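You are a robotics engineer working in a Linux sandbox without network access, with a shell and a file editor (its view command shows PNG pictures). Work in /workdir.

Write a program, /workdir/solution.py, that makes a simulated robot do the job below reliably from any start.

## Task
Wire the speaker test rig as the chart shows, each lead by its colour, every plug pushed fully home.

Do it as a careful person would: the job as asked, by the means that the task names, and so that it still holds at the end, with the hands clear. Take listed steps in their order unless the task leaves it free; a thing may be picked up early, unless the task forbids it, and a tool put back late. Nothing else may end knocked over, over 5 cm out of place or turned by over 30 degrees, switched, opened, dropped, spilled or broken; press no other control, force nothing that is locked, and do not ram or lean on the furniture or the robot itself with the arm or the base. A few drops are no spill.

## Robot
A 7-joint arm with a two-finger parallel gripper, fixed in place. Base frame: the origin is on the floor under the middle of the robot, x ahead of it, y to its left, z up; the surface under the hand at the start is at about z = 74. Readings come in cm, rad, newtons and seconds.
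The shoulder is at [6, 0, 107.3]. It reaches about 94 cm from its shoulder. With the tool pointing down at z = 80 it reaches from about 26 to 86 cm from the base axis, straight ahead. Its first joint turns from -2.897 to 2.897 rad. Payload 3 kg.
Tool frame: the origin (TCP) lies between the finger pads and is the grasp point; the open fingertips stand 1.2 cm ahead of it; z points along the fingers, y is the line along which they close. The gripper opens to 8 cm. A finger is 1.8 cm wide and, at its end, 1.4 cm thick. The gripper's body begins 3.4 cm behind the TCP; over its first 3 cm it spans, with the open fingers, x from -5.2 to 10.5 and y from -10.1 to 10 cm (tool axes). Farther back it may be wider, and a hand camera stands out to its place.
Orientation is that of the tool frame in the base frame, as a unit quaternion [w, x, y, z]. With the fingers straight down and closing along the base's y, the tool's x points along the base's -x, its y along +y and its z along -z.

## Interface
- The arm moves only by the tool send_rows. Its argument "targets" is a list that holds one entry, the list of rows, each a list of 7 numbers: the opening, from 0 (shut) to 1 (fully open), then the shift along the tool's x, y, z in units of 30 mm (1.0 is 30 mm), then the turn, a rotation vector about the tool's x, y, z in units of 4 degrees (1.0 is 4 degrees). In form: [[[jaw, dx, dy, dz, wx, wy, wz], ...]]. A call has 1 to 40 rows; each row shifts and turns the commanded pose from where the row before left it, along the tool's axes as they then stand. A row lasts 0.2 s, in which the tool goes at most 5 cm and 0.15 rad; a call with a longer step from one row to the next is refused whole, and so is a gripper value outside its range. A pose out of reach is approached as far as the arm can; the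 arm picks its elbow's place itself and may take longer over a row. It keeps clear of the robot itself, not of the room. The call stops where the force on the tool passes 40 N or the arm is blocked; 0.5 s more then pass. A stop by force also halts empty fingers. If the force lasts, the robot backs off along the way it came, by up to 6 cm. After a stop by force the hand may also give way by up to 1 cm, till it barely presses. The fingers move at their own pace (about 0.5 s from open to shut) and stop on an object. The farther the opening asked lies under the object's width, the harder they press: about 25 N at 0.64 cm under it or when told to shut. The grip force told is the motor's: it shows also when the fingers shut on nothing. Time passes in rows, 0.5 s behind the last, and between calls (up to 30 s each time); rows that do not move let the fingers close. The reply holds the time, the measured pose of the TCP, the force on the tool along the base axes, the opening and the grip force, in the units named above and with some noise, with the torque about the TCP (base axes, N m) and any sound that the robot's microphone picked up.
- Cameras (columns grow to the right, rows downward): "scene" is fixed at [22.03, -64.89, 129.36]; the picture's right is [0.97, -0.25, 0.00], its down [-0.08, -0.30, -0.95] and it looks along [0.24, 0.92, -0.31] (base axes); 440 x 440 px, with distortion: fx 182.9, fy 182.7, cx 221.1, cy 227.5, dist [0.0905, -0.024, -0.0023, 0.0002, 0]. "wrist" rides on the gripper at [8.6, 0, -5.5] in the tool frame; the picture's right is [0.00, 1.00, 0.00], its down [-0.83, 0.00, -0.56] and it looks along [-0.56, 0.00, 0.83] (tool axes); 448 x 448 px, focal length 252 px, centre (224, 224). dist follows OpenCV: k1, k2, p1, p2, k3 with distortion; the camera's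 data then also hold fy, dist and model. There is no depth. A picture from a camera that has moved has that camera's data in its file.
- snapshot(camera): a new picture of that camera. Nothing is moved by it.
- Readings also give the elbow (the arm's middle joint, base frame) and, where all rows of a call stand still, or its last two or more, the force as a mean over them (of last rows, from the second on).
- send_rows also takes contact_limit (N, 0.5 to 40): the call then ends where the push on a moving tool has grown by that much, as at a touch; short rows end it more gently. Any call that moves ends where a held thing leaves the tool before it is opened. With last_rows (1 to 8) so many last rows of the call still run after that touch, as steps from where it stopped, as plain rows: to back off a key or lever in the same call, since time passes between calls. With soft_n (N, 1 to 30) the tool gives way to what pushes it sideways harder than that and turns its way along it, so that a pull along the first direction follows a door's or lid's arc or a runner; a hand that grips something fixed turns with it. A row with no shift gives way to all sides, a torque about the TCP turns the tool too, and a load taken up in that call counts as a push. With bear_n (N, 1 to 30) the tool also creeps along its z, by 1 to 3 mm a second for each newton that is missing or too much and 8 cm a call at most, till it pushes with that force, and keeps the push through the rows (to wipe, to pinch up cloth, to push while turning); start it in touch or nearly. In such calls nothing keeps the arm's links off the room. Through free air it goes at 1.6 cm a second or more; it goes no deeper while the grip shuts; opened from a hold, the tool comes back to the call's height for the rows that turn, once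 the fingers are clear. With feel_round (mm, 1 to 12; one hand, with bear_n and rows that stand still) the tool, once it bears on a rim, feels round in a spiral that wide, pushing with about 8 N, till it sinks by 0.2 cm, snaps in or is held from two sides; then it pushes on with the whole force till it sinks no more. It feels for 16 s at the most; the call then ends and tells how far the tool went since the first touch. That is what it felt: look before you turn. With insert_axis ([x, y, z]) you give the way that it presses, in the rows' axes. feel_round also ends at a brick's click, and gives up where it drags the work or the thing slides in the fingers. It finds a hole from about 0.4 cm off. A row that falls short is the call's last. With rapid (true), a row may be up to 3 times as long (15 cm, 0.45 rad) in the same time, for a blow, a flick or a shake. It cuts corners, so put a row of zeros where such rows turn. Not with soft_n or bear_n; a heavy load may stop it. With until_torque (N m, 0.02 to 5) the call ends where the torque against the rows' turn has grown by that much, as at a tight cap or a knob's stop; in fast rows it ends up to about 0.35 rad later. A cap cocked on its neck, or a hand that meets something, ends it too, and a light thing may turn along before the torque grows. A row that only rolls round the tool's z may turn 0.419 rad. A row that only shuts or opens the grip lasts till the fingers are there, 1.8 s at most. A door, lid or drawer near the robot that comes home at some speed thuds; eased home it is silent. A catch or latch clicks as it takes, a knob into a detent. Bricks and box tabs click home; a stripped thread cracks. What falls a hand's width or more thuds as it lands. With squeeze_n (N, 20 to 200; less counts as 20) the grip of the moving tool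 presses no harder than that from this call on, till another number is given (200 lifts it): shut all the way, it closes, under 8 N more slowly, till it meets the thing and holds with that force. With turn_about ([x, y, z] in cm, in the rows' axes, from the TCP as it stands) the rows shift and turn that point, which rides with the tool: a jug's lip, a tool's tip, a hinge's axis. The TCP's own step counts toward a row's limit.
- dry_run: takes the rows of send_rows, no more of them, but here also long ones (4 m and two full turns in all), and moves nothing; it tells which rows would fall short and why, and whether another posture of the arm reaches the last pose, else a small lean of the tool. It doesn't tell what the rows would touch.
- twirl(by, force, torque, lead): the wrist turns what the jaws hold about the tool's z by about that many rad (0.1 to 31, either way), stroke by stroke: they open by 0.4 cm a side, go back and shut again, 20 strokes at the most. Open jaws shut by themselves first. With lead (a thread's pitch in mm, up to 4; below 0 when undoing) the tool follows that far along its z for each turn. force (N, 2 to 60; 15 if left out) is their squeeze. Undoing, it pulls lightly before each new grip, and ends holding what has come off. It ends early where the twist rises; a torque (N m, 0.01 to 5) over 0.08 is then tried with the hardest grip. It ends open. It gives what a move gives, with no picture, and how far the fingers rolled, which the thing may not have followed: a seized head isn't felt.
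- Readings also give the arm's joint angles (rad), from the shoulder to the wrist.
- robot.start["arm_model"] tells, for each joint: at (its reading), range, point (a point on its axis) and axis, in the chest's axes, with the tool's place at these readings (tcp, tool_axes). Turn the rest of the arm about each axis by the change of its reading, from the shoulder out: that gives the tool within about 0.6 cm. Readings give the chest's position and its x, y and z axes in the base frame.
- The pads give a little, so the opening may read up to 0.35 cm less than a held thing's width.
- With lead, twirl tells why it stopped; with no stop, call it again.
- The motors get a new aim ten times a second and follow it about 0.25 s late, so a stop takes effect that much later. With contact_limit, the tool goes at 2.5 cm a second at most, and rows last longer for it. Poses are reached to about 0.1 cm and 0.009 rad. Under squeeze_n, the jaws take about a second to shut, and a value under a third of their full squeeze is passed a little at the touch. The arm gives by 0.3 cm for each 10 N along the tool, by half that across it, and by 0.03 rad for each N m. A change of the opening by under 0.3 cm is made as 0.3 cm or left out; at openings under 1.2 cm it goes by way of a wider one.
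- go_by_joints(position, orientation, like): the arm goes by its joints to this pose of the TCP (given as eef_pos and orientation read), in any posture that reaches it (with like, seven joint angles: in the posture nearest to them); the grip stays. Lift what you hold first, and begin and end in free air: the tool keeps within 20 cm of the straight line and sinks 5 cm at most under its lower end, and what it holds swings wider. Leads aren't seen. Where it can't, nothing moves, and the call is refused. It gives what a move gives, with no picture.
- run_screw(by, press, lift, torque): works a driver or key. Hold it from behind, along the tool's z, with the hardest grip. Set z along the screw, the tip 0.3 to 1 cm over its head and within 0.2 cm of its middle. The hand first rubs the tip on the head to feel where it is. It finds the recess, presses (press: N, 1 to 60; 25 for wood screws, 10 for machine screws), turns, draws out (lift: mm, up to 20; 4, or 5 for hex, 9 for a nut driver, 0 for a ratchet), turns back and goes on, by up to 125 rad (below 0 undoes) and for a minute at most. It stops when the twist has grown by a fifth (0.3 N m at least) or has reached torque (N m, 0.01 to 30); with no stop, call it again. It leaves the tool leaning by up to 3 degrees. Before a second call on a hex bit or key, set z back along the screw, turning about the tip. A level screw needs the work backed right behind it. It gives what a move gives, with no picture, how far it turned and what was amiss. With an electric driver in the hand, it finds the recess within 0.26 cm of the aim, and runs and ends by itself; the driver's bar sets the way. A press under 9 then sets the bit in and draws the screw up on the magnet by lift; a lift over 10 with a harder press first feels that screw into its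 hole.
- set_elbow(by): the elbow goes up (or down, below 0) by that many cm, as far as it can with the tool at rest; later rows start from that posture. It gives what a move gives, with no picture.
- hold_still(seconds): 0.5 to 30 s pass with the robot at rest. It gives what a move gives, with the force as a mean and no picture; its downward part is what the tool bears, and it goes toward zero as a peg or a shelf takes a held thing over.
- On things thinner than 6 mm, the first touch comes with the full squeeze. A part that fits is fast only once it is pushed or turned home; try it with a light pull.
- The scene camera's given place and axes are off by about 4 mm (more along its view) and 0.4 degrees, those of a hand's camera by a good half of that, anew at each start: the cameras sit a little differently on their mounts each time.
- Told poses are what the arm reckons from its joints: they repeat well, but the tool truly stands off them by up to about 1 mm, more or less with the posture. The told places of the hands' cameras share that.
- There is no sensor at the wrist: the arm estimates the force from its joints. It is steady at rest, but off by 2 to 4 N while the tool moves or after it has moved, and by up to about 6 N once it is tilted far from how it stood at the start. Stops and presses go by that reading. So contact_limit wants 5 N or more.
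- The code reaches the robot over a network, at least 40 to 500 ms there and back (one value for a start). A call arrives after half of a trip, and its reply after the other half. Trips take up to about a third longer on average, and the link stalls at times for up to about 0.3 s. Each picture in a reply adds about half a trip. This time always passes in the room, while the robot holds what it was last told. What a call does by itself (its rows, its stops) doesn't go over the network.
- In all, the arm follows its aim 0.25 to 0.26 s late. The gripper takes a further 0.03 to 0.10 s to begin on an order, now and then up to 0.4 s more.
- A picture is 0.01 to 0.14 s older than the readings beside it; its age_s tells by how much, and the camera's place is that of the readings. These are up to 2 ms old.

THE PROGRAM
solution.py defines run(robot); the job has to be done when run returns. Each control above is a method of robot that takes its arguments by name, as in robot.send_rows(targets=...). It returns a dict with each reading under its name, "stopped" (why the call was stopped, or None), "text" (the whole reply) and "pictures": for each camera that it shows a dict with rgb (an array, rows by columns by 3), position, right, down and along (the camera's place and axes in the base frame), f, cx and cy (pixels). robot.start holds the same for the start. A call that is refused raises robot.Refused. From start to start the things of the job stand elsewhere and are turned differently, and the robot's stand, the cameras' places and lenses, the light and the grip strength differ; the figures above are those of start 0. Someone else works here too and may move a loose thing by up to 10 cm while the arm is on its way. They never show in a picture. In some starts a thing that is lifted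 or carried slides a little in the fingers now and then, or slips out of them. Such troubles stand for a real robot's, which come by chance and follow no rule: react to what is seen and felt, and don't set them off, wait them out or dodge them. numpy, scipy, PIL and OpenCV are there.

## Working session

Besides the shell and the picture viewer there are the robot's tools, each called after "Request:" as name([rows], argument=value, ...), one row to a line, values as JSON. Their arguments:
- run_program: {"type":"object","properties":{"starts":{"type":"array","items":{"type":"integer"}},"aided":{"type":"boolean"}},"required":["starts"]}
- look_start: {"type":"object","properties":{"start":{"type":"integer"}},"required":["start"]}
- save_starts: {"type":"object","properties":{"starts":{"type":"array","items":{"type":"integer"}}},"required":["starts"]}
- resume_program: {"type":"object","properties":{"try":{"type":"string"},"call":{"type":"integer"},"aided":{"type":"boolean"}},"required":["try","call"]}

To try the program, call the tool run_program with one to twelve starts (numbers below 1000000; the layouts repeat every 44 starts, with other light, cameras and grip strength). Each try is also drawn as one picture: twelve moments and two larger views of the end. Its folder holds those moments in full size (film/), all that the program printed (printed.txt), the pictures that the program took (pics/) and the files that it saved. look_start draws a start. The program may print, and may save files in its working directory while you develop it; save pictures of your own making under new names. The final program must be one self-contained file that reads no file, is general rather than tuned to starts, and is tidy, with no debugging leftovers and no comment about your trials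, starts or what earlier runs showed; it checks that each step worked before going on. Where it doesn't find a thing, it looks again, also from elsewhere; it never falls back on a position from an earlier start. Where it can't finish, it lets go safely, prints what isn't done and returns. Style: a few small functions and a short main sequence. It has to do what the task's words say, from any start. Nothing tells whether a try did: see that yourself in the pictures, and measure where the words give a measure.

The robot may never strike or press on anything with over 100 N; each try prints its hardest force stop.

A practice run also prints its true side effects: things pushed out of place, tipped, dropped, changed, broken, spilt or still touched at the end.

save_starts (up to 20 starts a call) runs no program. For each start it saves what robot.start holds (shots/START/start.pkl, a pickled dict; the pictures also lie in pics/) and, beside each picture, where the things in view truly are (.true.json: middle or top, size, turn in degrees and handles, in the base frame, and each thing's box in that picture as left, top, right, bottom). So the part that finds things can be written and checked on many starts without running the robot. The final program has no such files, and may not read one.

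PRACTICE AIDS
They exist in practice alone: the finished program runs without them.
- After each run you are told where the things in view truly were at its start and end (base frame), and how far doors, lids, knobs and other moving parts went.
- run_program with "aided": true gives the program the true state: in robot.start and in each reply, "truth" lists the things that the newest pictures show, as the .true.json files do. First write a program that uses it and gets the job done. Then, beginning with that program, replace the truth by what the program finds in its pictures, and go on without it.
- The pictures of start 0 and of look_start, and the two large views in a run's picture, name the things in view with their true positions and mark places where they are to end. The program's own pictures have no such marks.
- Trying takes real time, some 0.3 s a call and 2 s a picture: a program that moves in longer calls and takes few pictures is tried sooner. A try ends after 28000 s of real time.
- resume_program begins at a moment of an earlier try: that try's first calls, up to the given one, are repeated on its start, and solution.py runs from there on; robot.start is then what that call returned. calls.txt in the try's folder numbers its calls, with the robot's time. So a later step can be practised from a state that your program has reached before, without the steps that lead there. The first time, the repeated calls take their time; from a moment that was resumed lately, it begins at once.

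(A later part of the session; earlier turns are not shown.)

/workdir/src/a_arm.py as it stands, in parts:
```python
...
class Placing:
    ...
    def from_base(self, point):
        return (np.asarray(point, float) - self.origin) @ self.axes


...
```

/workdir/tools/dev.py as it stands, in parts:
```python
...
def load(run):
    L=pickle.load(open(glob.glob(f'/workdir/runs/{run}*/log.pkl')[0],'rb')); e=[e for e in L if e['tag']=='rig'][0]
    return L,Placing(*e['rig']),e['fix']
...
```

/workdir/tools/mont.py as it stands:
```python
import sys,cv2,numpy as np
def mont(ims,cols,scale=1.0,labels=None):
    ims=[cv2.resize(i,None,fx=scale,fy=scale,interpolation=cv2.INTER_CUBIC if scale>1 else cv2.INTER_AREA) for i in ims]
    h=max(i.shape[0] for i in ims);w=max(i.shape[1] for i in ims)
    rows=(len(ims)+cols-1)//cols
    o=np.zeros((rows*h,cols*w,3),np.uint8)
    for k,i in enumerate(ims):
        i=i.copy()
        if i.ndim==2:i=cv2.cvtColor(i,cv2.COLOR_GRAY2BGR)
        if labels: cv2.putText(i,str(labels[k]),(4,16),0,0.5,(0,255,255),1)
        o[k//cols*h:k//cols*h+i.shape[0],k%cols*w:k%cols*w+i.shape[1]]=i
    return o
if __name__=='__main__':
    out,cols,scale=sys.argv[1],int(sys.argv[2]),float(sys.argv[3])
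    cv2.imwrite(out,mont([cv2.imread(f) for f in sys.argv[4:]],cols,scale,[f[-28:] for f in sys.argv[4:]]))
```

```bash
cd /workdir; cat src/c_plug.py
```

```text
# ---------------------------------------------------------------- finding plugs and cables

def outline(view, pose):
    """Points of the body's inner box along its outline, and the outline's normals in the picture."""
    pixels = view.project(CORNERS @ frame(*pose[3:]).T + pose[:3])
    hull = cv2.convexHull(pixels.astype(np.float32), returnPoints=False)[:, 0]
    points, normals = [], []
    for i, j in zip(hull, np.roll(hull, -1)):
        side = pixels[j] - pixels[i]
        normal = np.array([side[1], -side[0]]) / (np.hypot(*side) + 1e-9)
        count = int(np.clip(round(np.hypot(*side) / 2), 1, 12))
        for share in (np.arange(count) + 0.5) / count:
            points.append(CORNERS[i] + share * (CORNERS[j] - CORNERS[i]))
            normals.append(normal * np.sign(normal @ (pixels[i] - pixels.mean(0))))
    return np.array(points), np.array(normals)


def rim(view, pose, points, normals):
    placed = points @ frame(*pose[3:]).T + pose[:3]
    return view.project(placed) + normals * (ROUND * view.focal / distance(placed, view.place))[:, None]


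def find_edges(look, colour, pose, reach):
    """For each outline point the nearby edge of the plug's colour, and how sure it is."""
    points, normals = outline(look, pose)
    start = rim(look, pose, points, normals)
    offsets = np.arange(-reach - 2, reach + 2.1, 0.5)
    pixels = start[:, None] + offsets[:, None] * normals[:, None]
    sideways = (normals @ [[0, 1], [-1, 0]])[:, None]
    neutral = np.exp(np.insert(HUE['white'], 1, 0))
    values = np.mean([pick(look.colour, pixels + k * sideways) for k in (-1.5, 0, 1.5)], axis=0) / neutral
    tint = pick(look.tint[colour], pixels)
    offsets, inner, outer = offsets[4:-4], tint[:, :-8], tint[:, 8:]
    step = values[:, 2:-6] - values[:, 6:-2]
    grey = step.mean(2)
    tone = distance(step, grey[..., None])
    if colour == 'white':
        slope = strength = np.hypot(2 * tone, 0.5 * grey)
    else:
        hue = np.insert(np.subtract(HUE[colour], HUE['white']), 1, 0)
        hue = (hue - hue.mean()) / distance(hue, hue.mean())
        slope = np.hypot(tone, 0.3 * grey)
        fading = np.log((values[:, :-8] + 1e-3) / (values[:, 8:] + 1e-3)) @ hue
        strength = 0.6 * np.maximum(fading, 0) * slope / (slope.max(1, keepdims=True) + 1e-6)
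    score = np.sqrt(strength) * (0.5 + np.maximum(inner - outer, 0)) * (1 - 0.8 * outer)
    score *= np.exp(-0.25 * (offsets / reach) ** 2)
    near = np.abs(np.arange(len(offsets)) - score.argmax(1)[:, None]) <= 3
    peak = (np.maximum(slope - 0.6 * (slope * near).max(1, keepdims=True), 0) + 1e-9) * near
    edges = start + (peak @ offsets / peak.sum(1))[:, None] * normals
    return points, normals, edges, ramp(score.max(1), 0.06, 0.16) * ((start > 3) & (start < 444)).all(1)


def fit_body(looks, colour, guess, slack, reaches=(7, 5, 3, 2)):
    """Fit a plug's pose to its outlines; also gives the share of the outline that was found."""
    pose, stiffness = np.array(guess, float), np.array(slack, float) ** -2
    nudges = np.diag([0.01] * 3 + [0.2] * 3)

    def gaps(pose):
        return np.concatenate([((rim(look, pose, points, normals) - edges) * normals).sum(1)
                               for look, (points, normals, edges, _) in zip(looks, found)])

    for reach in reaches:
        found = [find_edges(look, colour, pose, reach) for look in looks]
        sure = np.concatenate([edge[3] for edge in found])
        slopes = np.array([(gaps(pose + nudge) - gaps(pose)) / nudge.sum() for nudge in nudges])
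        for _ in range(3):
            gap = gaps(pose)
            weighted = slopes * sure / (1 + (gap / (0.4 * reach)) ** 2) ** 2
            pose -= np.linalg.solve(weighted @ slopes.T + np.diag(stiffness),
                                    weighted @ gap + (pose - guess) * stiffness)
    return pose, float(np.mean(sure * np.exp(-(gaps(pose) / 1.2) ** 2)))


def spot_plugs(look, colour):
    """Rough poses of thick patches of a colour that have a cable at one end only."""
    grid = np.stack(np.meshgrid(np.arange(-38, 0, 0.15), np.arange(-73, 11, 0.15), LYING_Z), -1)[:, :, 0]
    marks = np.array([(x, y, 0, 1 / 12) for x in (-1.2, -0.4, 0.4, 1.2) for y in (-0.45, 0, 0.45)]
                     + [(x, 0, 0, 0.5 / 4) for x in (-2.1, -2.6, -3.1, -3.6)]
                     + [(x, 0, 0, -0.7 / 3) for x in (2.7, 3.1, 3.5)]
                     + [(x, y, 0, -0.6 / 8) for x in (-3, -1, 1, 2.6) for y in (-1.5, 1.5)])
    headings = np.arange(-180, 180, 10.0)
    turned = np.array([marks[:, :3] @ frame(heading).T for heading in headings])
    shifts = 0.3 * np.array(list(product(range(-3, 4), range(-3, 4), [0])))
    tint = look.tint[colour] * look.open_bench
    thick = cv2.erode(pick(tint, look.project(grid)), cv2.getStructuringElement(cv2.MORPH_ELLIPSE, (7, 7)))
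    thick = cv2.GaussianBlur(thick, (0, 0), 4)
    for middle in grid[(thick == cv2.dilate(thick, np.ones((13, 13)))) & (thick > 0.08)]:
        scores = pick(tint, look.project(middle + shifts[:, None, None] + turned)) @ marks[:, 3]
        i, j = np.unravel_index(scores.argmax(), scores.shape)
        if scores[i, j] > 0.75:
            yield Plug(colour, np.array([*(middle + shifts[i]), headings[j], 0, 0]), scores[i, j])


def find_plugs(looks, colour):
    """The plugs of a colour that lie on the bench, the surest first."""
    found = []
    for rough in sorted((plug for look in looks for plug in spot_plugs(look, colour)), key=lambda plug: -plug.score):
        showing = [look for look in looks if look.sees(rough.pose[:3])]
        if showing and all(distance(rough.pose[:2], plug.pose[:2]) > 1.0 for plug in found):
            pose, share = fit_body(showing, colour, rough.pose, (2, 2, 0.3, 30, 6, 8))
            if share > 0.45 and all(distance(pose[:2], plug.pose[:2]) > 1.2 for plug in found):
                found.append(Plug(colour, pose, rough.score + 2 * share))
    return sorted(found, key=lambda plug: -plug.score)


def trace_cables(looks, colour):
    """Points along the cables of a colour, placed in depth by two looks."""
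    heights = np.arange(CABLE_Z, SOCKET_Z + 1.5, 0.125)
    tints = [look.tint[colour] * look.open_bench for look in looks]
    traced = [np.zeros((0, 3))]
    for this, other in ((0, 1), (1, 0)):
        depth = cv2.distanceTransform((tints[this] > 0.5).astype(np.uint8), cv2.DIST_L2, 5)
        ridge = np.argwhere((depth > 1) & (depth > cv2.dilate(depth, np.ones((3, 3))) - 0.3))[:, ::-1]
        if len(ridge):
            rays = np.stack([looks[this].at_height(ridge, height) for height in heights], 1)
            pixels = looks[other].project(rays)
            match = pick(cv2.GaussianBlur(tints[other], (0, 0), 1.6), pixels)
            level = (match > 0.93 * match.max(1, keepdims=True)).argmax(1)
            level[(match.max(1) < 0.4) | (level < 3)] = 0
            sure = (match.max(1) > 0.4) | (pick(looks[other].open_bench, pixels)[:, 0] < 0.5)
            traced.append(rays[np.arange(len(rays)), level][sure])
    return np.unique(np.round(np.concatenate(traced) * 4), axis=0) / 4


def front_pitch(look, pose):
    """A held plug's pitch, from the first change of tone between the box's face and the body."""
    rear = body_point(pose, -1.5)
    pitches = pose[4] + np.arange(28, -20, -0.5)
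    edge = np.array([(2.98, y, 0.68) for y in np.linspace(-0.48, 0.48, 17)])
    values = pick(look.colour, look.project([rear + edge @ frame(0, pitch).T for pitch in pitches]))
    grey = values.mean(2)
    lit = cv2.erode(ramp(grey / np.median(grey[:24]), 0.7, 0.85), np.ones((5, 3))) + 0.02
    rows = np.log((values * lit[..., None]).sum(1))
    tone = rows - rows.mean(1, keepdims=True)
    steps = [distance(tone[i + 1:i + 5].mean(0), tone[i - 5:i - 1].mean(0)) for i in range(5, len(tone) - 5)]
    for i, step in enumerate(steps):
        if step > 0.024 and step == max(steps[max(0, i - 4):i + 5]):
            return pitches[i + 5]
    return pose[4]


def measure_held(look, colour, guess):
    """The held plug's pose in the hand's frame, from a look in that frame at a box's face, or None."""
    shifts = [(0, 0), (0, 0.3), (0, -0.3), (0.6, 0.3), (-0.6, -0.3), (0.4, 0.6), (-0.4, -0.6), (-1, -0.7)]
    fits = [fit_body([look], colour, guess + [x, 0, z, 0, pitch, 0], (0.4, 0.4, 0.4, 0.4, 6, 0.6), (6, 3, 2))
            for x, z in shifts for pitch in (-14, -7, 0, 7, 14)]
    pose, share = max(fits, key=lambda fit: fit[1] - 0.004 * abs(fit[0][4] - guess[4]))
    print('   held', pose.round(2), round(share, 2), 'guess', guess.round(2), 'front %.1f' % front_pitch(look, pose))  #D
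    if share < 0.45:
        return None
    pitch = front_pitch(look, pose)
    return np.array([*(body_point(pose, -1.5) + 1.5 * frame(0, pitch)[:, 0]), 0, pitch, 0])


class Bench:
    """What is known of the wiring, the filled sockets and the loose plugs."""

    def __init__(self, wiring):
        self.wiring, self.filled, self.loose, self.tries = wiring, set(), [], Counter()

    def empty_sockets(self, colour):
        return [s for s in range(10) if self.wiring[s] == colour and s not in self.filled]

    def plugs(self, colour):
        return [plug for plug in self.loose if plug.colour == colour]

    def lacks_plugs(self):
        return any(len(self.plugs(colour)) < len(self.empty_sockets(colour)) for colour in HUE)

    def update(self, looks):
        unseen = [plug for plug in self.loose if not any(look.sees(plug.pose[:3]) for look in looks)]
        self.loose = []
        for colour in HUE:
            wanted = len(self.empty_sockets(colour))
            found = find_plugs(looks, colour) if wanted else []
            found += [plug for plug in unseen if plug.colour == colour
                      and all(distance(plug.pose[:2], new.pose[:2]) > 3 for new in found)]
            self.loose += sorted(found, key=lambda plug: -plug.score)[:wanted]

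    def forget(self, plug):
        self.loose = [other for other in self.loose if other is not plug]


def look_down(arm, x, y, height=92):
    """A look at the bench around x, y, as nearly from above as the arm reaches."""
    for tilt in (-10, 0, 10, 20):
        place = [np.clip(x - 3, -26, -12) - 0.3 * (tilt + 10), np.clip(y, -64, 7), height]
        if arm.reaches(place, frame(0, tilt)):
            break
    return arm.look_from(place, frame(0, tilt))


def search_bench(arm, bench):
    """Look over the whole bench, from other places again as long as a plug is missing."""
    for x, height, across in ((-14, 96, (-9, -31, -53)), (-8, 92, (0, -20, -42, -60)), (-24, 94, (-5, -25, -45, -60))):
        order = sorted(across, reverse=bool(arm.place[1] > -30))
        bench.update([look_down(arm, x, y, height) for y in order])
        if not bench.lacks_plugs():
            return
```

```bash
cd /workdir; cat src/d_plan.py
```

```text
# ---------------------------------------------------------------- planning

def pair_up(bench):
    """Give each loose plug a socket, such that no lead crosses itself."""
    jobs = []
    for colour in HUE:
        plugs = sorted(bench.plugs(colour), key=lambda plug: -body_point(plug.pose, -3)[1])
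        sockets = bench.empty_sockets(colour)
        if len(plugs) == 1:
            sockets.sort(key=lambda socket: abs(SOCKET_Y[socket] - plugs[0].pose[1]))
        jobs += zip(plugs, sockets)
    return jobs


def next_job(bench):
    """The plug and socket to do next, so that cables come to lie over few plugs that are still loose."""
    jobs = pair_up(bench)
    places = np.array([body_point(plug.pose, -0.5)[:2] for plug, _ in jobs])

    @lru_cache(None)
    def covering(job, finishes_lead):
        plug, socket = jobs[job]
        start = np.array([-2, SOCKET_Y[socket]])
        if finishes_lead:
            sides = [y for y, colour in zip(SOCKET_Y, bench.wiring) if colour == plug.colour]
            path = [(-2, sides[0]), (-15, sides[0]), (-19, np.mean(sides)), (-15, sides[1]), (-2, sides[1])]
        else:
            bend = np.mean([body_point(other.pose, -17)[:2] for other in bench.plugs(plug.colour)], axis=0)
            path = [start, start - [8, 0], (bend + start - [18, 0]) / 2]
        path = np.array(path, float)
        gap = np.min([segment_distance(places, a, b) for a, b in zip(path, path[1:])], axis=0)
        return np.exp(-(gap / 3) ** 2)

    @lru_cache(None)
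    def cheapest(left):
        options = []
        for job in left:
            rest = left - {job}
            last = all(jobs[other][0].colour != jobs[job][0].colour for other in rest)
            unfinished = sum(count == 1 for count in Counter(jobs[other][0].colour for other in rest).values())
            cost = covering(job, last)[list(rest)].sum() + 0.1 * unfinished
            cost += (0.1 * bench.tries[jobs[job][1]] + 0.0005 * abs(places[job, 1] - SOCKET_Y[jobs[job][1]])) * len(rest)
            options.append((cost + cheapest(rest)[0], job))
        return min(options, default=(0, None))

    return jobs[cheapest(frozenset(range(len(jobs))))[1]]


def follow_cable(cable, pose):
    """Places and headings along the first stretch of a plug's cable."""
    place, heading, stretch = body_point(pose, -3.0), pose[3], []
    for _ in range(7):
        near = cable[distance(cable[:, :2], (place - frame(heading)[:, 0])[:2]) < 0.6]
        if not len(near):
            break
        step = place - near.mean(0)
        place, heading = near.mean(0), heading + 0.6 * wrap(np.degrees(np.arctan2(step[1], step[0])) - heading)
        stretch.append((place, heading))
    return stretch


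def obstacles_around(plug, bench, looks):
    """Points on everything else that lies near a plug, and the plug's own stretch of cable."""
    points, stretch = [], []
    for colour in HUE:
        cable = trace_cables(looks, colour)
        if colour == plug.colour:
            stretch = follow_cable(cable, plug.pose)
            path = [body_point(plug.pose, 4.6), body_point(plug.pose, -3)] + [place for place, _ in stretch]
            for a, b in zip(path, path[1:]):
                cable = cable[(segment_distance(cable[:, :2], a[:2], b[:2]) > 0.7) | (cable[:, 2] > b[2] + 1.5)]
        points.append(cable)
    for other in bench.loose:
        if other is not plug:
            shape = [(x, y, 0.45) for x in np.arange(-1.4, 1.5, 0.2) for y in (-0.45, 0, 0.45)]
            shape += [(x, 0, 0.1) for x in np.arange(-3, HALF_BODY + PIN[bench.wiring.index(other.colour)], 0.2)]
            points.append(np.array(shape) @ frame(*other.pose[3:]).T + other.pose[:3])
    points = np.concatenate(points)
    return points[distance(points[:, :2], plug.pose[:2]) < 22], stretch


def hand_is_clear(place, axes, filled):
    """Whether the hand keeps off the boxes and the plugs in them."""
    palm = [(x, y, 3.4) for x in (-1.7, 1.7) for y in np.arange(-10, 10.1, 1)]
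    rest = [(x, side * y, z) for x, y, z in ((3.2, 10, 9), (5.2, 2, 4.4), (0.9, 3.2, -1.2)) for side in (-1, 1)]
    x, y, z = (np.array(palm + rest) @ axes.T + place).T
    on_plug = any(((x > -4) & (z < SOCKET_Z + 0.9) & (np.abs(y - SOCKET_Y[s]) < 1.5)).any() for s in filled)
    return x.max() < -0.4 and not on_plug


def crowding(obstacles, place, axes, width):
    """How much the fingers would land on, or shut in, at a pose."""
    x, y, z = ((obstacles - place) @ axes).T
    inside = ramp(np.abs(x), 1.5, 1.0) * ramp(z, -1.45, -1.2) * ramp(np.abs(y) - width / 2, 2.0, 1.5)
    beside = ramp(np.abs(x), 2.0, 1.0) * ramp(z, 1.0, 2.0) * (np.abs(y) < width / 2 + 3.5)
    return (inside.sum() + 0.1 * beside.sum()) / 10


def fingertip_drop(tilt):
    return 1.2 * np.cos(np.radians(tilt)) + 0.9 * np.sin(np.radians(tilt))


def grip_options(plug, stretch, least_tilt):
    """Ways to take a plug: by its body, fit for plugging in, or else just to shift it."""
    tilts = sorted({max(least_tilt, tilt) for tilt in (15, 20, 26)})
    turns = np.sign(plug.pose[3]) * np.array([0, 10, 20, 30, -15])
    for back, lift, narrow, turn, tilt in product((0.5, 0.2, 0.9, 1.3, -0.6, 2.0), (0, 0.45), (None, 0, -1, 1), turns, tilts):
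        on_body = 0 < back < 1.5
        width = 1.4 / np.cos(np.radians(turn)) + 1.8 * np.tan(np.radians(abs(turn))) + (1.6 if narrow is None else 0.9)
        place = body_point(plug.pose, -back) + frame(plug.pose[3])[:, 1] * 0.2 * (narrow or 0)
        place[2] = max(place[2], LYING_Z) - 0.48 + lift + fingertip_drop(tilt)
        cost = 0.3 * abs(back - 0.5) + 0.4 * lift + 0.01 * abs(turn) + 0.015 * (tilt - tilts[0])
        cost += (0 if narrow is None else 0.08 + 0.05 * abs(narrow)) + (0 if on_body else 0.7)
        yield Grip(cost, place, plug.pose[3] - turn, tilt, width, on_body, True)
    for k, (place, heading) in enumerate(stretch):
        for turn, tilt in product(np.sign(heading) * np.array([0, 25]), (8, 20)):
            spot = np.array([*place[:2], max(BENCH + 0.03, place[2] - 0.6) + fingertip_drop(tilt)])
            yield Grip(1.3 + 0.06 * k + 0.01 * (abs(turn) + tilt), spot, heading - turn, tilt, 2.2, False, True)


def choose_grip(arm, bench, plug, socket, obstacles, stretch):
    """The least crowded grip that the arm reaches; later tries at a socket vary the choice."""
    chance = np.random.default_rng(bench.tries[socket])
    grips = []
    for grip in grip_options(plug, stretch, least_tilt(arm, socket)):
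        axes = frame(grip.heading, grip.tilt)
        if abs(grip.heading) < 110 and hand_is_clear(grip.place, axes, bench.filled):
            crowd = crowding(obstacles, grip.place, axes, grip.width)
            luck = chance.uniform(0, 0.25) * min(3, max(0, bench.tries[socket] - 2))
            grips.append(grip._replace(cost=grip.cost + 2 * crowd + luck, clear=crowd < 0.35))
    beyond = []
    for grip in sorted(grips, key=lambda grip: grip.cost):
        if not any(grip.tilt <= other.tilt and distance(grip.place, other.place) < 1.5 for other in beyond):
            if arm.reaches(grip.place, frame(grip.heading, grip.tilt)):
                return grip
            beyond.append(grip)
    return None


def free_spot(arm, plug, socket, obstacles):
    """A pose near a plug where it would lie clear of other things, pointing at the boxes."""
    options = []
    for x, y, heading in product(np.arange(-7, 4), np.arange(-9, 10), (0, np.clip(plug.pose[3], -25, 25))):
        pose = np.array([plug.pose[0] + x, plug.pose[1] + y, LYING_Z, heading, 0, 0])
        if -27 < pose[0] < -8 and -66 < pose[1] < 4:
            ahead, across, _ = ((obstacles - pose[:3]) @ frame(heading)).T
            beside = ramp(np.abs(ahead + 0.5), 3.5, 2) * ramp(np.abs(across), 4.2, 2.5)
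            beneath = ramp(np.abs(ahead - 0.5), 5, 4) * ramp(np.abs(across), 1.5, 0.8)
            cost = np.sqrt((beside + beneath).sum() / 10) + 0.05 * np.hypot(x, y) + 0.08 * max(x, 0)
            options.append((cost + 0.01 * abs(pose[1] - SOCKET_Y[socket]) + 0.005 * abs(heading), tuple(pose)))
    for _, pose in sorted(options)[:40:4]:
        if arm.reaches(np.add(pose[:3], UP), frame(pose[3], 15)):
            return np.array(pose)
    return plug.pose
```

```bash
cd /workdir; cat src/e_act.py; cat src/z_dev.py; cat tools/dev.py tools/pr.sh tools/show.py
```

```text
# ---------------------------------------------------------------- handling

def socket_axes(arm, socket, tilt):
    """The hand's axes for a socket, rolled about the plug as far as reach demands, or None."""
    for roll in (0, 8, 15, 20):
        bearing = arm.rig.from_base([0, 0, 0])[1] - SOCKET_Y[socket]
        axes = frame(0, 0, -np.sign(bearing) * roll) @ frame(0, tilt)
        if arm.reaches(socket_place(socket) + [-0.3, 0, 1], axes):
            return axes
    return None


@lru_cache(None)
def least_tilt(arm, socket):
    return next((tilt for tilt in (15, 20, 24) if socket_axes(arm, socket, tilt - 1) is not None), 28)


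def let_go(arm):
    """Open just enough and draw the hand off along the fingers."""
    arm.move(arm.place)
    arm.set_jaws(arm.state['opening'] + 1.3)
    arm.move(arm.place + 3 * arm.axes[:, 2], step=1)


def take(arm, plug, grip):
    """Shut the fingers at a grip, if the plug still lies there; False if nothing is held."""
    axes = frame(grip.heading, grip.tilt)
    arm.move(grip.place + 10 * axes[:, 2], axes)
    arm.width = 8.0
    if not arm.move(grip.place + 4.5 * axes[:, 2], axes, step=1.5, settle=1):
        return False
    pose, share = fit_body([arm.look()], plug.colour, plug.pose, (0.3, 1, 0.05, 10, 2, 4))
    print('   above', (pose - plug.pose).round(2), round(share, 2))  #D
    if grip.clear and (share < 0.35 or distance(pose[:2], plug.pose[:2]) > 0.7):
        return False
    arm.set_jaws(grip.width)
    arm.creep(grip.place, axes, limit=8)
    short = arm.place[2] - grip.place[2]
    opening = arm.set_jaws(0) if short < 0.8 else 0
    print('   shut short %.2f opening %.2f force %.1f' % (short, opening, arm.state['grasp_force']))  #D
    if opening < 0.08:
        let_go(arm)
    return opening >= 0.08


def put_down(arm, plug, grip, spot):
    """Lay what the hand holds on the bench so that the plug comes to lie at a spot."""
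    turn = spot[3] - plug.pose[3]
    place = spot[:3] + frame(turn) @ (grip.place - plug.pose[:3])
    axes = frame(spot[3] if grip.on_body else grip.heading + turn, grip.tilt)
    print('   put down at', spot[[0, 1, 3]].round(1))  #D
    if arm.place[2] > grip.place[2] + 2:
        arm.creep(arm.place - AHEAD)
        height = BOX_TOP
    else:
        height = grip.place[2] + 1.2
    arm.creep([*arm.place[:2], height])
    arm.creep([*place[:2], height], axes, limit=12)
    arm.creep([*arm.place[:2], max(place[2], BENCH + fingertip_drop(grip.tilt)) + 0.1], limit=7)
    let_go(arm)


def push_home(arm, furthest, calm):
    """Push on until the plug bears hard; True if it did before the hand came to its furthest x."""
    aim, push = arm.place + 0.5 * AHEAD, 0
    for _ in range(12):
        before = arm.place[0]
        if not arm.move(aim, step=0.2, settle=2):
            return True
        push = calm - arm.force[0]
        if push > 25 or arm.place[0] > furthest:
            break
        aim = aim + AHEAD * np.clip(0.035 * (28 - push), 0.12, 0.6)
    print('   push %.1f, last advance %.2f, to furthest %.2f' % (push, arm.place[0] - before, furthest - arm.place[0]))  #D
    return push > 20


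def plug_in(arm, colour, socket, held):
    """Carry the held plug to its socket and push it home; False if it is still loose in the hand."""
    hole, pin = socket_place(socket), PIN[socket]

    def place_for(offset):
        return hole + offset - axes @ body_point(held, HALF_BODY + pin)

    axes = socket_axes(arm, socket, -held[4])
    if axes is None or not (arm.creep([*arm.place[:2], BOX_TOP]) and arm.creep(place_for([-2, 0, 3.3]), axes)):
        return False
    for bias in (0, 0.3, -0.3):
        if not arm.creep(place_for([-2, 0, -1]), axes):
            return False
        look, calm = arm.look(), arm.force[0]
        held = measure_held(look.seen_from(arm.place, arm.axes), colour, held)
        if held is None or not 5 < -held[4] < 33 or body_point(held, HALF_BODY)[0] < 1.45:
            return False
        seen = find_hole(look, socket, 0.6)
        hole, axes = hole if seen is None else seen, socket_axes(arm, socket, -held[4])
        print('   hole', None if seen is None else (seen - socket_place(socket)).round(2))  #D
        if axes is None or not (arm.creep(place_for([-1.2, 0, bias]), axes) and arm.creep(place_for([-0.4, 0, bias]))):
            continue
        check_truth(arm, colour, socket, held)  #D
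        along = HAND_TO_TOOL @ axes.T @ AHEAD
        arm.send(arm.still_rows(3), bear_n=14, feel_round=5, insert_axis=[float(v) for v in along])
        depth = arm.place[0] - place_for(0)[0]
        print('   feel', (arm.place - place_for(0)).round(2), arm.state['stopped'])  #D
        if depth > 0.55:
            push_home(arm, min(place_for(0)[0] + pin + 0.7, -1.3), calm)
            print('   depth', (arm.place - place_for(0)).round(2), arm.state['stopped'])  #D
            return True
        arm.move(arm.place - 1.5 * AHEAD, step=0.5)
    return False


def gap_at(looks, colour, socket):
    """How far the plug in a socket stands off the box's face, or None if there is no plug."""
    fits = [fit_body(looks, colour, [-HALF_BODY - gap, SOCKET_Y[socket], SOCKET_Z, 0, 0, roll],
                     (1, 0.2, 0.01, 0.5, 0.5, 15), (5, 3, 2)) for gap in (0, 0.6, 1.2, 2) for roll in (0, 30, -30)]
    pose, share = max(fits, key=lambda fit: fit[1])
    print('   gap', socket, colour, '%.2f' % (-HALF_BODY - pose[0]), 'share %.2f' % share, 'dy %.2f roll %.0f' % (pose[1] - SOCKET_Y[socket], pose[5]), len(looks))  #D
    return -HALF_BODY - pose[0] if share > 0.4 else None


def push_again(arm, socket, gap):
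    """Take a plug that sits in its socket and push it home."""
    axes = socket_axes(arm, socket, least_tilt(arm, socket))
    if axes is None:
        return
    place = socket_place(socket) - (gap + 2.2) * AHEAD + 0.8 * axes[:, 2]
    arm.rise()
    arm.width = 3.0
    arm.move(place + 7 * axes[:, 2], axes)
    if arm.creep(place, limit=8) and arm.set_jaws(0) > 1:
        push_home(arm, -1.4, arm.force[0])
    let_go(arm)


def work_on(arm, bench, plug, socket, looks):
    """One try at a plug: plug it in if it can be gripped well, or else shift it to a better place."""
    obstacles, stretch = obstacles_around(plug, bench, looks)
    grip = choose_grip(arm, bench, plug, socket, obstacles, stretch)
    note(arm, 'plan', plug=plug, socket=socket, grip=grip, obstacles=obstacles, stretch=stretch)  #D
    print('==', len(arm.robot.log), plug.colour, socket, plug.pose.round(1), grip and (round(grip.cost, 2), (frame(plug.pose[3]).T @ (grip.place - plug.pose[:3])).round(2), round(grip.heading), grip.tilt, round(grip.width, 1), grip.on_body, grip.clear))  #D
    if grip is None or not take(arm, plug, grip):
        return
    fit = grip.on_body and 1.1 < arm.state['opening'] < 1.6 and (grip.clear or bench.tries[socket] > 2)
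    middle = arm.axes.T @ (plug.pose[:3] - arm.place) * [1, 0, 1]
    if fit and plug_in(arm, plug.colour, socket, np.array([*middle, 0, -grip.tilt, 0])):
        let_go(arm)
        bench.forget(plug)
        if gap_at([arm.look()], plug.colour, socket) is not None:
            bench.filled.add(socket)
    elif arm.state['opening'] > 0.08:
        print('   not plugged:', arm.state['stopped'], arm.state['opening'])  #D
        put_down(arm, plug, grip, free_spot(arm, plug, socket, obstacles))
    else:
        print('   lost:', arm.state['stopped'])  #D
        let_go(arm)


def plug_in_loose_ends(arm, bench):
    for _ in range(45):
        if bench.lacks_plugs():
            search_bench(arm, bench)
        if not bench.loose:
            return
        wanted, socket = next_job(bench)
        x, y = wanted.pose[:2]
        sides = sorted((np.clip(y, -57, 0) + side for side in (-7, 7)), key=lambda side: abs(side - arm.place[1]))
        looks = [look_down(arm, x, side) for side in sides]
        bench.update(looks)
        for plug, partner in pair_up(bench):
            if partner == socket and distance(plug.pose[:2], (x, y)) < 9:
                bench.tries[socket] += 1
                work_on(arm, bench, plug, socket, looks)


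def inspect_sockets(arm, bench):
    """Look at all sockets; gives the gaps of the plugs that are in them but not home."""
    looks = [arm.look_from([-8, y, 87], frame(0, 20)) for y in sorted(np.arange(4, -64, -9.5), reverse=bool(arm.place[1] > -30))]
    gaps = {socket: gap_at(sorted(looks, key=lambda look: abs(look.place[1] - SOCKET_Y[socket]))[:3], colour, socket)
            for socket, colour in enumerate(bench.wiring)}
    bench.filled = {socket for socket, gap in gaps.items() if gap is not None}
    return {socket: gap for socket, gap in gaps.items() if gap is not None and gap > 0.28}


def wire_up(arm, bench):
    for _ in range(4):
        plug_in_loose_ends(arm, bench)
        proud = inspect_sockets(arm, bench)
        if len(bench.filled) == 10 and not proud:
            return
        for socket, gap in proud.items():
            push_again(arm, socket, gap)
    raise Stuck(f'empty sockets: {sorted(set(range(10)) - bench.filled)}; not surely home: {sorted(proud)}')


def run(robot):
    robot = Recorder(robot)  #D
    arm = Arm(robot)
    try:
        locate_rig(arm)
        note(arm, 'rig', rig=[*arm.rig.origin[:2], arm.rig.heading], fix=arm.mount)  #D
        wire_up(arm, Bench(read_chart(arm)))
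        print('All ten plugs are home.')
    except Stuck as trouble:
        print('Not done:', trouble)
    finally:  #D
        robot.save()  #D
    arm.rise(BOX_TOP + 12)


import pickle, sys
np.set_printoptions(suppress=True, linewidth=200)
class Recorder:
    def __init__(s, robot):
        s.robot, s.start, s.Refused, s.log, s.last, s.calls = robot, robot.start, robot.Refused, [], robot.start, 0
    def send_rows(s, **k):
        s.calls += 1; s.last = s.robot.send_rows(**k)
        if s.last['stopped'] and 'bear_n' not in k: print('   [%d] stop in %s: %s' % (s.calls, sys._getframe(1).f_code.co_name and [sys._getframe(i).f_code.co_name for i in range(3, 7)], s.last['stopped'][:90]))
        return s.last
    def dry_run(s, **k):
        s.calls += 1; return s.robot.dry_run(**k)
    def snapshot(s, **k):
        s.calls += 1; r = s.robot.snapshot(**k)
        names = [sys._getframe(i).f_code.co_name for i in range(2, 5)]
        tag = [n for n in names if n not in ('look', 'look_from', '<listcomp>')][0]
        s.log.append(dict(tag=tag, pic=r['pictures']['wrist'], truth=r.get('truth'), call=s.calls, r={k: v for k, v in s.last.items() if k != 'pictures'}))
        return r
    def save(s):
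        print('calls', s.calls, 'pictures', sum('pic' in e for e in s.log), 'time', s.last['time_s'])
        pickle.dump(s.log, open('log.pkl', 'wb'))
def note(arm, tag, **k):
    arm.robot.log.append(dict(tag=tag, call=arm.robot.calls, **{n: (tuple(v) if isinstance(v, tuple) else v) for n, v in k.items()}))
def check_truth(arm, colour, socket, held):
    T = [t for t in arm.robot.last.get('truth') or [] if t['name'] == colour + ' plug']
    if T:
        t = min(T, key=lambda t: distance(arm.rig.from_base(t['centre']), arm.place))
        print('   truth centre', (arm.rig.from_base(t['centre']) - socket_place(socket) + AHEAD * (t['size'][2] / 2 + 0.4)).round(2), t['tilt'], round(wrap(t['yaw'] + 90 - arm.rig.heading)))
import sys,time,os,glob; sys.path.insert(0,'/workdir/tools')
exec(open('/workdir/solution.py').read())
from mont import mont
def load(run):
    L=pickle.load(open(glob.glob(f'/workdir/runs/{run}*/log.pkl')[0],'rb')); e=[e for e in L if e['tag']=='rig'][0]
    return L,Placing(*e['rig']),e['fix']
def rot_of(r):
    w,x,y,z=r['orientation']; return Rotation.from_quat([x,y,z,w]).as_matrix()
BGR={'white':(255,255,255),'red':(0,0,255),'blue':(255,80,0),'yellow':(0,230,255),'green':(0,200,0)}
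def truths(e,rig):
    out=[]
    for t in e['truth'] or []:
        if 'plug' in t['name']:
            c=t['name'].split()[0]; h=wrap(t['yaw']+90-rig.heading); m=rig.from_base(t['centre'])
            out.append((c,m+frame(h)[:,0]*(t['size'][2]/2-(1.4 if c=='green' else 3)-1.6),h,t['tilt']))
    return out
def upright(e): return e['pic']['rgb'][::-1,::-1,::-1].copy()
#!/bin/bash
# compact printed log
sed -e 's/np\.float64(\([^)]*\))/\1/g; s/np\.\(True\|False\)_/\1/g; s/array(//g; s/stopped in row [0-9]*: //; s/; the commanded.*//; s/it sank and bears again, or is held from two sides/sank/; s/the force on the tool changed by as much as was asked/contact/; s/  */ /g' /workdir/runs/$1*/printed.txt
"""show.py run idx... : for a plan entry idx (as printed) show the look before, the top-down plan and the following pictures"""
exec(open('/workdir/tools/dev.py').read())
L,rig,fix=load(sys.argv[1]); ims=[];lab=[]
for a in sys.argv[2:]:
    if a[0]=='p': k=int(a[1:]); ims.append(upright(L[k])); lab.append(f"{k} {L[k]['tag']} c{L[k]['call']}"); continue
    k=int(a)-1; e=L[k]; assert e['tag']=='plan',e['tag']
    plug=Plug(*e['plug']); top=np.full((448,448,3),40,np.uint8); S=16
    px=lambda p:(int(224-(p[1]-plug.pose[1])*S),int(180-(p[0]-plug.pose[0])*S))
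    cv2.line(top,(0,px([0,0])[1]),(448,px([0,0])[1]),(200,200,200),1)
    for s in range(10): cv2.putText(top,str(s),px([0.3,SOCKET_Y[s]+0.3]),0,0.5,(200,200,200))
    for p in e['obstacles']: cv2.circle(top,px(p),2,cv2.applyColorMap(np.uint8([[np.clip((p[2]-73.5)/5.5*255,0,255)]]),cv2.COLORMAP_JET)[0,0].tolist(),-1)
    F=frame(plug.pose[3]); poly=lambda P,c: cv2.polylines(top,[np.array([px(p) for p in P])],True,c,1)
    poly(np.array([(-1.6,-.7,0),(1.6,-.7,0),(1.6,0,0),(4.6,0,0),(1.6,0,0),(1.6,.7,0),(-1.6,.7,0)])@F.T+plug.pose[:3],BGR[plug.colour])
    for p,h in e['stretch']: cv2.circle(top,px(p),3,(255,0,255),1)
    if e['grip']:
        g=Grip(*e['grip']); G=frame(g.heading)
        for s in(-1,1): poly(np.array([(x,s*y,0) for x,y in((-.9,g.width/2),(.9,g.width/2),(.9,g.width/2+1.4),(-.9,g.width/2+1.4))])@G.T+g.place,(255,255,255))
    ims+=[upright(L[k-1]),top]; lab+=[f'{k-1} before',f"plan {a} {plug.colour} {e['socket']} c{e['call']}"]
    for j in (k+1,k+2): ims.append(upright(L[j]) if 'pic' in L[j] else top*0); lab.append(f"{j} {L[j]['tag']}")
cv2.imwrite('/workdir/v/a.png',mont(ims,4,0.85,lab))
```

```bash
cd /workdir; cat > /tmp/a.py <<'E'
exec(open('tools/dev.py').read())
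for run in ('011_start26','011_start0','011_start36'):
    L,rig,fix=load(run)
    print(run, rig.origin, rig.heading)
    n=0
    for k,e in enumerate(L):
        if 'r' in e:
            r=e['r']
            if n==0: print(r.keys())
            n+=1
            ja=[v for kk,v in r.items() if 'joint' in kk][0]
            if n<45 or n%4==0:
                if n<130: print(k,e['tag'],e['call'],rig.from_base(r['eef_pos']).round(0),np.round(ja,2),np.round(r['elbow'],0))
    break
E
python3 /tmp/a.py; python3 -c "
import pickle
s=pickle.load(open('/workdir/shots/0/start.pkl','rb'))
print(s.keys()); print(s['arm_model'])"
```

```text
011_start26 [58.89139855 16.10110349  0.        ] -0.05832581145616986
dict_keys(['stopped', 'text', 'time_s', 'eef_pos', 'orientation', 'contact_force', 'wrist_torque', 'opening', 'grasp_force', 'joint angles', 'elbow', "joints allow a turn about the tool's z of", 'chest position', 'chest axes', 'truth'])
0 locate_rig 2 [-9. -9. 86.] [ 0.65  0.13 -0.47  2.57  0.13  0.45 -0.36] [ 17.   4. 138.]
1 locate_rig 4 [ -8. -13.  88.] [ 1.38  0.24 -1.35  2.73 -0.65 -0.04  1.18] [ 16.   8. 138.]
2 locate_rig 6 [ -8. -26.  86.] [-1.56  0.44  1.09  2.63 -0.8   0.14 -0.19] [ 14. -17. 134.]
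3 locate_rig 8 [ -9. -32.  88.] [-1.48  0.32  1.11  2.42 -0.47  0.72  0.18] [ 14. -13. 136.]
4 locate_rig 10 [ -8. -46.  86.] [-1.42  0.42  0.76  2.34 -0.7   0.41  0.44] [ 14. -17. 134.]
5 locate_rig 12 [ -8. -52.  88.] [-1.88  0.74  1.08  2.27 -0.74  0.36 -0.49] [  6. -25. 128.]
7 read_chart 14 [ -5. -31. 106.] [-2.56  0.47  2.12  2.66 -0.65  0.12  0.1 ] [  1. -12. 137.]
8 look_down 17 [-17. -53.  96.] [-2.02  0.39  1.31  2.19 -0.56  1.08 -0.37] [  7. -16. 136.]
9 look_down 20 [-17. -31.  96.] [-2.45  0.44  2.08  2.58 -0.51  1.04  0.02] [  3. -12. 138.]
10 look_down 23 [-17.  -9.  96.] [-2.2   0.4   2.36  2.66 -0.28  0.97  0.42] [  7.  -9. 139.]
11 look_down 26 [-12. -50.  92.] [-2.7  -0.52  1.99  2.15  0.45  0.96 -0.99] [ 26.   1. 133.]
12 look_down 32 [-20. -63.  92.] [-2.86 -1.23  1.59  2.15  1.59  1.46 -1.89] [ 37.   0. 118.]
14 take 38 [ -5. -60.  79.] [-2.83 -1.42  1.84  1.85  1.73  1.24 -1.48] [ 38.   2. 110.]
15 look_down 47 [-12.  -7.  92.] [-1.38 -1.32  1.46  2.42  1.22  1.6  -0.65] [  8.  31. 116.]
16 look_down 50 [-12.   7.  92.] [-1.23 -1.34  1.49  2.26  1.28  1.65 -0.34] [  3.  32. 115.]
18 take 55 [-10.   2.  80.] [-1.13 -1.4   1.85  2.5   1.84  1.04 -0.62] [ -0.  32. 111.]
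19 plug_in 63 [-7. -5. 78.] [-1.34 -1.43  1.88  2.45  1.9   1.06 -0.72] [  6.  33. 109.]
20 work_on 74 [-3. -5. 82.] [-1.44 -1.4   1.77  2.35  1.74  1.12 -0.7 ] [ 10.  32. 111.]
21 look_down 78 [-17.  -9.  96.] [-1.24 -1.26  1.31  2.56  1.08  1.6  -0.67] [  4.  31. 119.]
22 look_down 81 [-17. -31.  96.] [-1.79 -1.11  1.35  2.51  0.96  1.4  -1.13] [ 20.  25. 123.]
23 look_down 84 [-17. -53.  96.] [-2.53 -0.98  1.58  2.14  0.88  1.28 -1.4 ] [ 32.   8. 125.]
24 look_down 87 [-13. -21.  92.] [-1.63 -1.11  1.48  2.48  1.06  1.38 -0.9 ] [ 16.  28. 122.]
25 look_down 90 [-13.  -7.  92.] [-1.34 -1.16  1.48  2.45  1.13  1.46 -0.6 ] [  7.  30. 121.]
27 take 95 [-11. -15.  80.] [-1.52 -1.16  1.84  2.63  1.88  1.03 -1.44] [ 12.  30. 118.]
28 plug_in 103 [-7. -0. 78.] [-1.35 -1.23  1.94  2.39  1.77  0.85 -0.64] [  7.  32. 115.]
29 work_on 113 [-4. -0. 83.] [-1.42 -1.18  1.83  2.32  1.56  0.96 -0.58] [  9.  31. 117.]
30 look_down 117 [-12. -14.  92.] [-1.47 -1.04  1.48  2.47  1.04  1.35 -0.71] [ 11.  28. 124.]
31 look_down 120 [-12. -28.  92.] [-1.82 -1.    1.52  2.43  0.98  1.26 -0.98] [ 20.  23. 125.]
33 take 125 [ -8. -19.  80.] [-1.61 -1.21  1.9   2.52  1.72  0.84 -0.37] [ 15.  30. 116.]
34 plug_in 133 [ -7. -14.  78.] [-1.6  -1.19  1.93  2.48  1.87  0.9  -1.02] [ 15.  30. 116.]
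35 work_on 145 [ -3. -14.  82.] [-1.66 -1.17  1.83  2.39  1.67  0.96 -0.94] [ 17.  29. 118.]
36 look_down 149 [-12. -13.  92.] [-1.46 -1.08  1.48  2.46  1.06  1.38 -0.71] [ 11.  28. 123.]
37 look_down 152 [-12.   1.  92.] [-1.26 -1.11  1.52  2.36  1.13  1.45 -0.41] [  5.  29. 122.]
39 take 157 [-11.  -8.  80.] [-1.42 -1.16  1.85  2.54  1.69  1.01 -1.13] [  9.  31. 118.]
40 look_down 171 [-19. -22.  92.] [-1.46 -1.02  1.38  2.67  0.99  1.28 -0.9 ] [ 11.  27. 125.]
41 look_down 174 [-19. -36.  92.] [-1.92 -0.92  1.46  2.55  0.9   1.16 -1.16] [ 22.  20. 127.]
43 take 179 [-17. -29.  80.] [-2.09 -0.66  1.92  2.68  1.66  0.74 -2.1 ] [ 23.  15. 130.]
44 plug_in 187 [ -7. -30.  78.] [-2.2  -0.86  2.07  2.41  1.71  0.69 -1.46] [ 27.  17. 125.]
45 work_on 199 [ -3. -30.  82.] [-2.17 -0.86  1.98  2.33  1.52  0.74 -1.29] [ 27.  17. 125.]
46 look_down 203 [-14. -33.  92.] [-1.93 -0.84  1.53  2.46  0.86  1.13 -1.03] [ 22.  19. 129.]
47 look_down 206 [-14. -47.  92.] [-2.42 -0.82  1.7   2.24  0.8   1.1  -1.22] [ 29.   9. 128.]
49 take 211 [-13. -40.  80.] [-2.37 -0.81  2.03  2.47  1.68  0.64 -1.32] [ 29.  12. 126.]
50 plug_in 219 [ -7. -26.  78.] [-2.13 -0.79  2.12  2.44  1.71  0.59 -1.4 ] [ 25.  18. 127.]
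51 work_on 231 [ -3. -26.  82.] [-2.09 -0.79  2.02  2.36  1.49  0.65 -1.2 ] [ 25.  18. 127.]
56 plug_in 251 [ -7. -39.  78.] [-2.48 -0.85  2.12  2.31  1.63  0.7  -1.58] [ 31.  11. 125.]
60 look_down 273 [-17.  -9.  96.] [-1.19 -1.14  1.3   2.57  1.01  1.5  -0.61] [  3.  29. 122.]
65 look_down 298 [-12. -17.  92.] [-1.51 -0.89  1.49  2.49  0.93  1.23 -0.71] [ 13.  25. 128.]
70 work_on 326 [ -3. -19.  82.] [-1.78 -1.07  1.86  2.4   1.66  0.88 -1.07] [ 20.  27. 120.]
74 look_down 339 [-12. -35.  92.] [-2.03 -0.76  1.6   2.38  0.78  1.09 -0.98] [ 23.  16. 130.]
79 look_down 363 [-12. -61.  92.] [-2.86 -1.15  1.74  1.81  1.01  1.35 -1.4 ] [ 36.   0. 119.]
84 look_down 391 [-12. -50.  92.] [-2.5  -1.2   1.61  2.09  1.09  1.39 -1.37] [ 35.  11. 118.]
89 look_down 413 [-17. -31.  96.] [-1.87 -1.41  1.34  2.49  1.12  1.63 -1.24] [ 23.  27. 114.]
94 take 429 [ -6. -61.  79.] [-2.84 -1.43  1.84  1.87  1.83  1.22 -1.47] [ 38.   2. 110.]
99 look_down 450 [-20. -63.  92.] [-2.86 -1.3   1.56  2.15  1.64  1.52 -1.88] [ 37.   1. 116.]
104 look_down 479 [-12. -35.  92.] [-2.05 -1.4   1.48  2.34  1.23  1.57 -1.24] [ 28.  24. 113.]
110 take 492 [-16. -28.  84.] [-1.73 -1.38  1.66  2.7   1.72  1.35 -1.54] [ 19.  29. 113.]
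115 look_down 515 [-12. -21.  92.] [-1.67 -1.38  1.45  2.45  1.21  1.6  -0.97] [ 17.  30. 114.]
121 look_down 527 [-12. -21.  92.] [-1.67 -1.38  1.45  2.45  1.21  1.59 -0.97] [ 17.  30. 114.]
127 look_down 539 [-12. -21.  92.] [-1.67 -1.38  1.45  2.45  1.21  1.59 -0.97] [ 17.  30. 114.]
133 look_down 551 [-12. -21.  92.] [-1.67 -1.37  1.45  2.45  1.21  1.59 -0.97] [ 17.  30. 114.]
139 look_down 563 [-12. -21.  92.] [-1.67 -1.37  1.45  2.45  1.21  1.59 -0.97] [ 17.  30. 115.]
145 look_down 575 [-12. -21.  92.] [-1.67 -1.37  1.45  2.45  1.21  1.59 -0.97] [ 17.  30. 114.]
151 look_down 587 [-12. -21.  92.] [-1.67 -1.37  1.45  2.45  1.21  1.59 -0.97] [ 17.  30. 115.]
157 look_down 599 [-12. -21.  92.] [-1.67 -1.37  1.45  2.45  1.21  1.59 -0.97] [ 17.  30. 114.]
163 look_down 611 [-12. -21.  92.] [-1.67 -1.37  1.45  2.45  1.21  1.59 -0.97] [ 17.  30. 114.]
dict_keys(['stopped', 'text', 'time_s', 'eef_pos', 'orientation', 'contact_force', 'wrist_torque', 'opening', 'grasp_force', 'joint angles', 'elbow', 'chest position', 'chest axes', 'pictures', 'arm_model'])
{'at': [0.06353, -0.48869, 0.00576, 2.56686, 0.00576, 1.06308, 0.06842], 'range': [[-2.86234, 2.86234], [-1.72788, 1.72788], [-2.86234, 2.86234], [0.10472, 3.03687], [-2.86234, 2.86234], [-0.57596, 3.12414], [-3.64774, 2.07694]], 'point': [[6.0, 0.0, 0.0], [6.0, 0.0, 0.0], [-8.8, -0.94, 27.9], [-1.54, -0.43, 31.77], [35.95, 2.11, 20.33], [35.95, 2.11, 20.33], [44.73, 2.72, 9.63]], 'axis': [[0.0, 0.0, 1.0], [-0.0635, 0.998, 0.0], [-0.4685, -0.0298, 0.883], [-0.0686, 0.9976, -0.0027], [0.8721, 0.0586, -0.4859], [-0.0658, 0.9978, 0.0024], [0.0002, 0.0024, -1.0]], 'slides': [False, False, False, False, False, False, False], 'tcp': [44.73, 2.74, -0.37], 'tool_axes': [[-1.0, 0.0026, -0.0002], [0.0026, 1.0, 0.0024], [0.0002, 0.0024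, -1.0]]}
```

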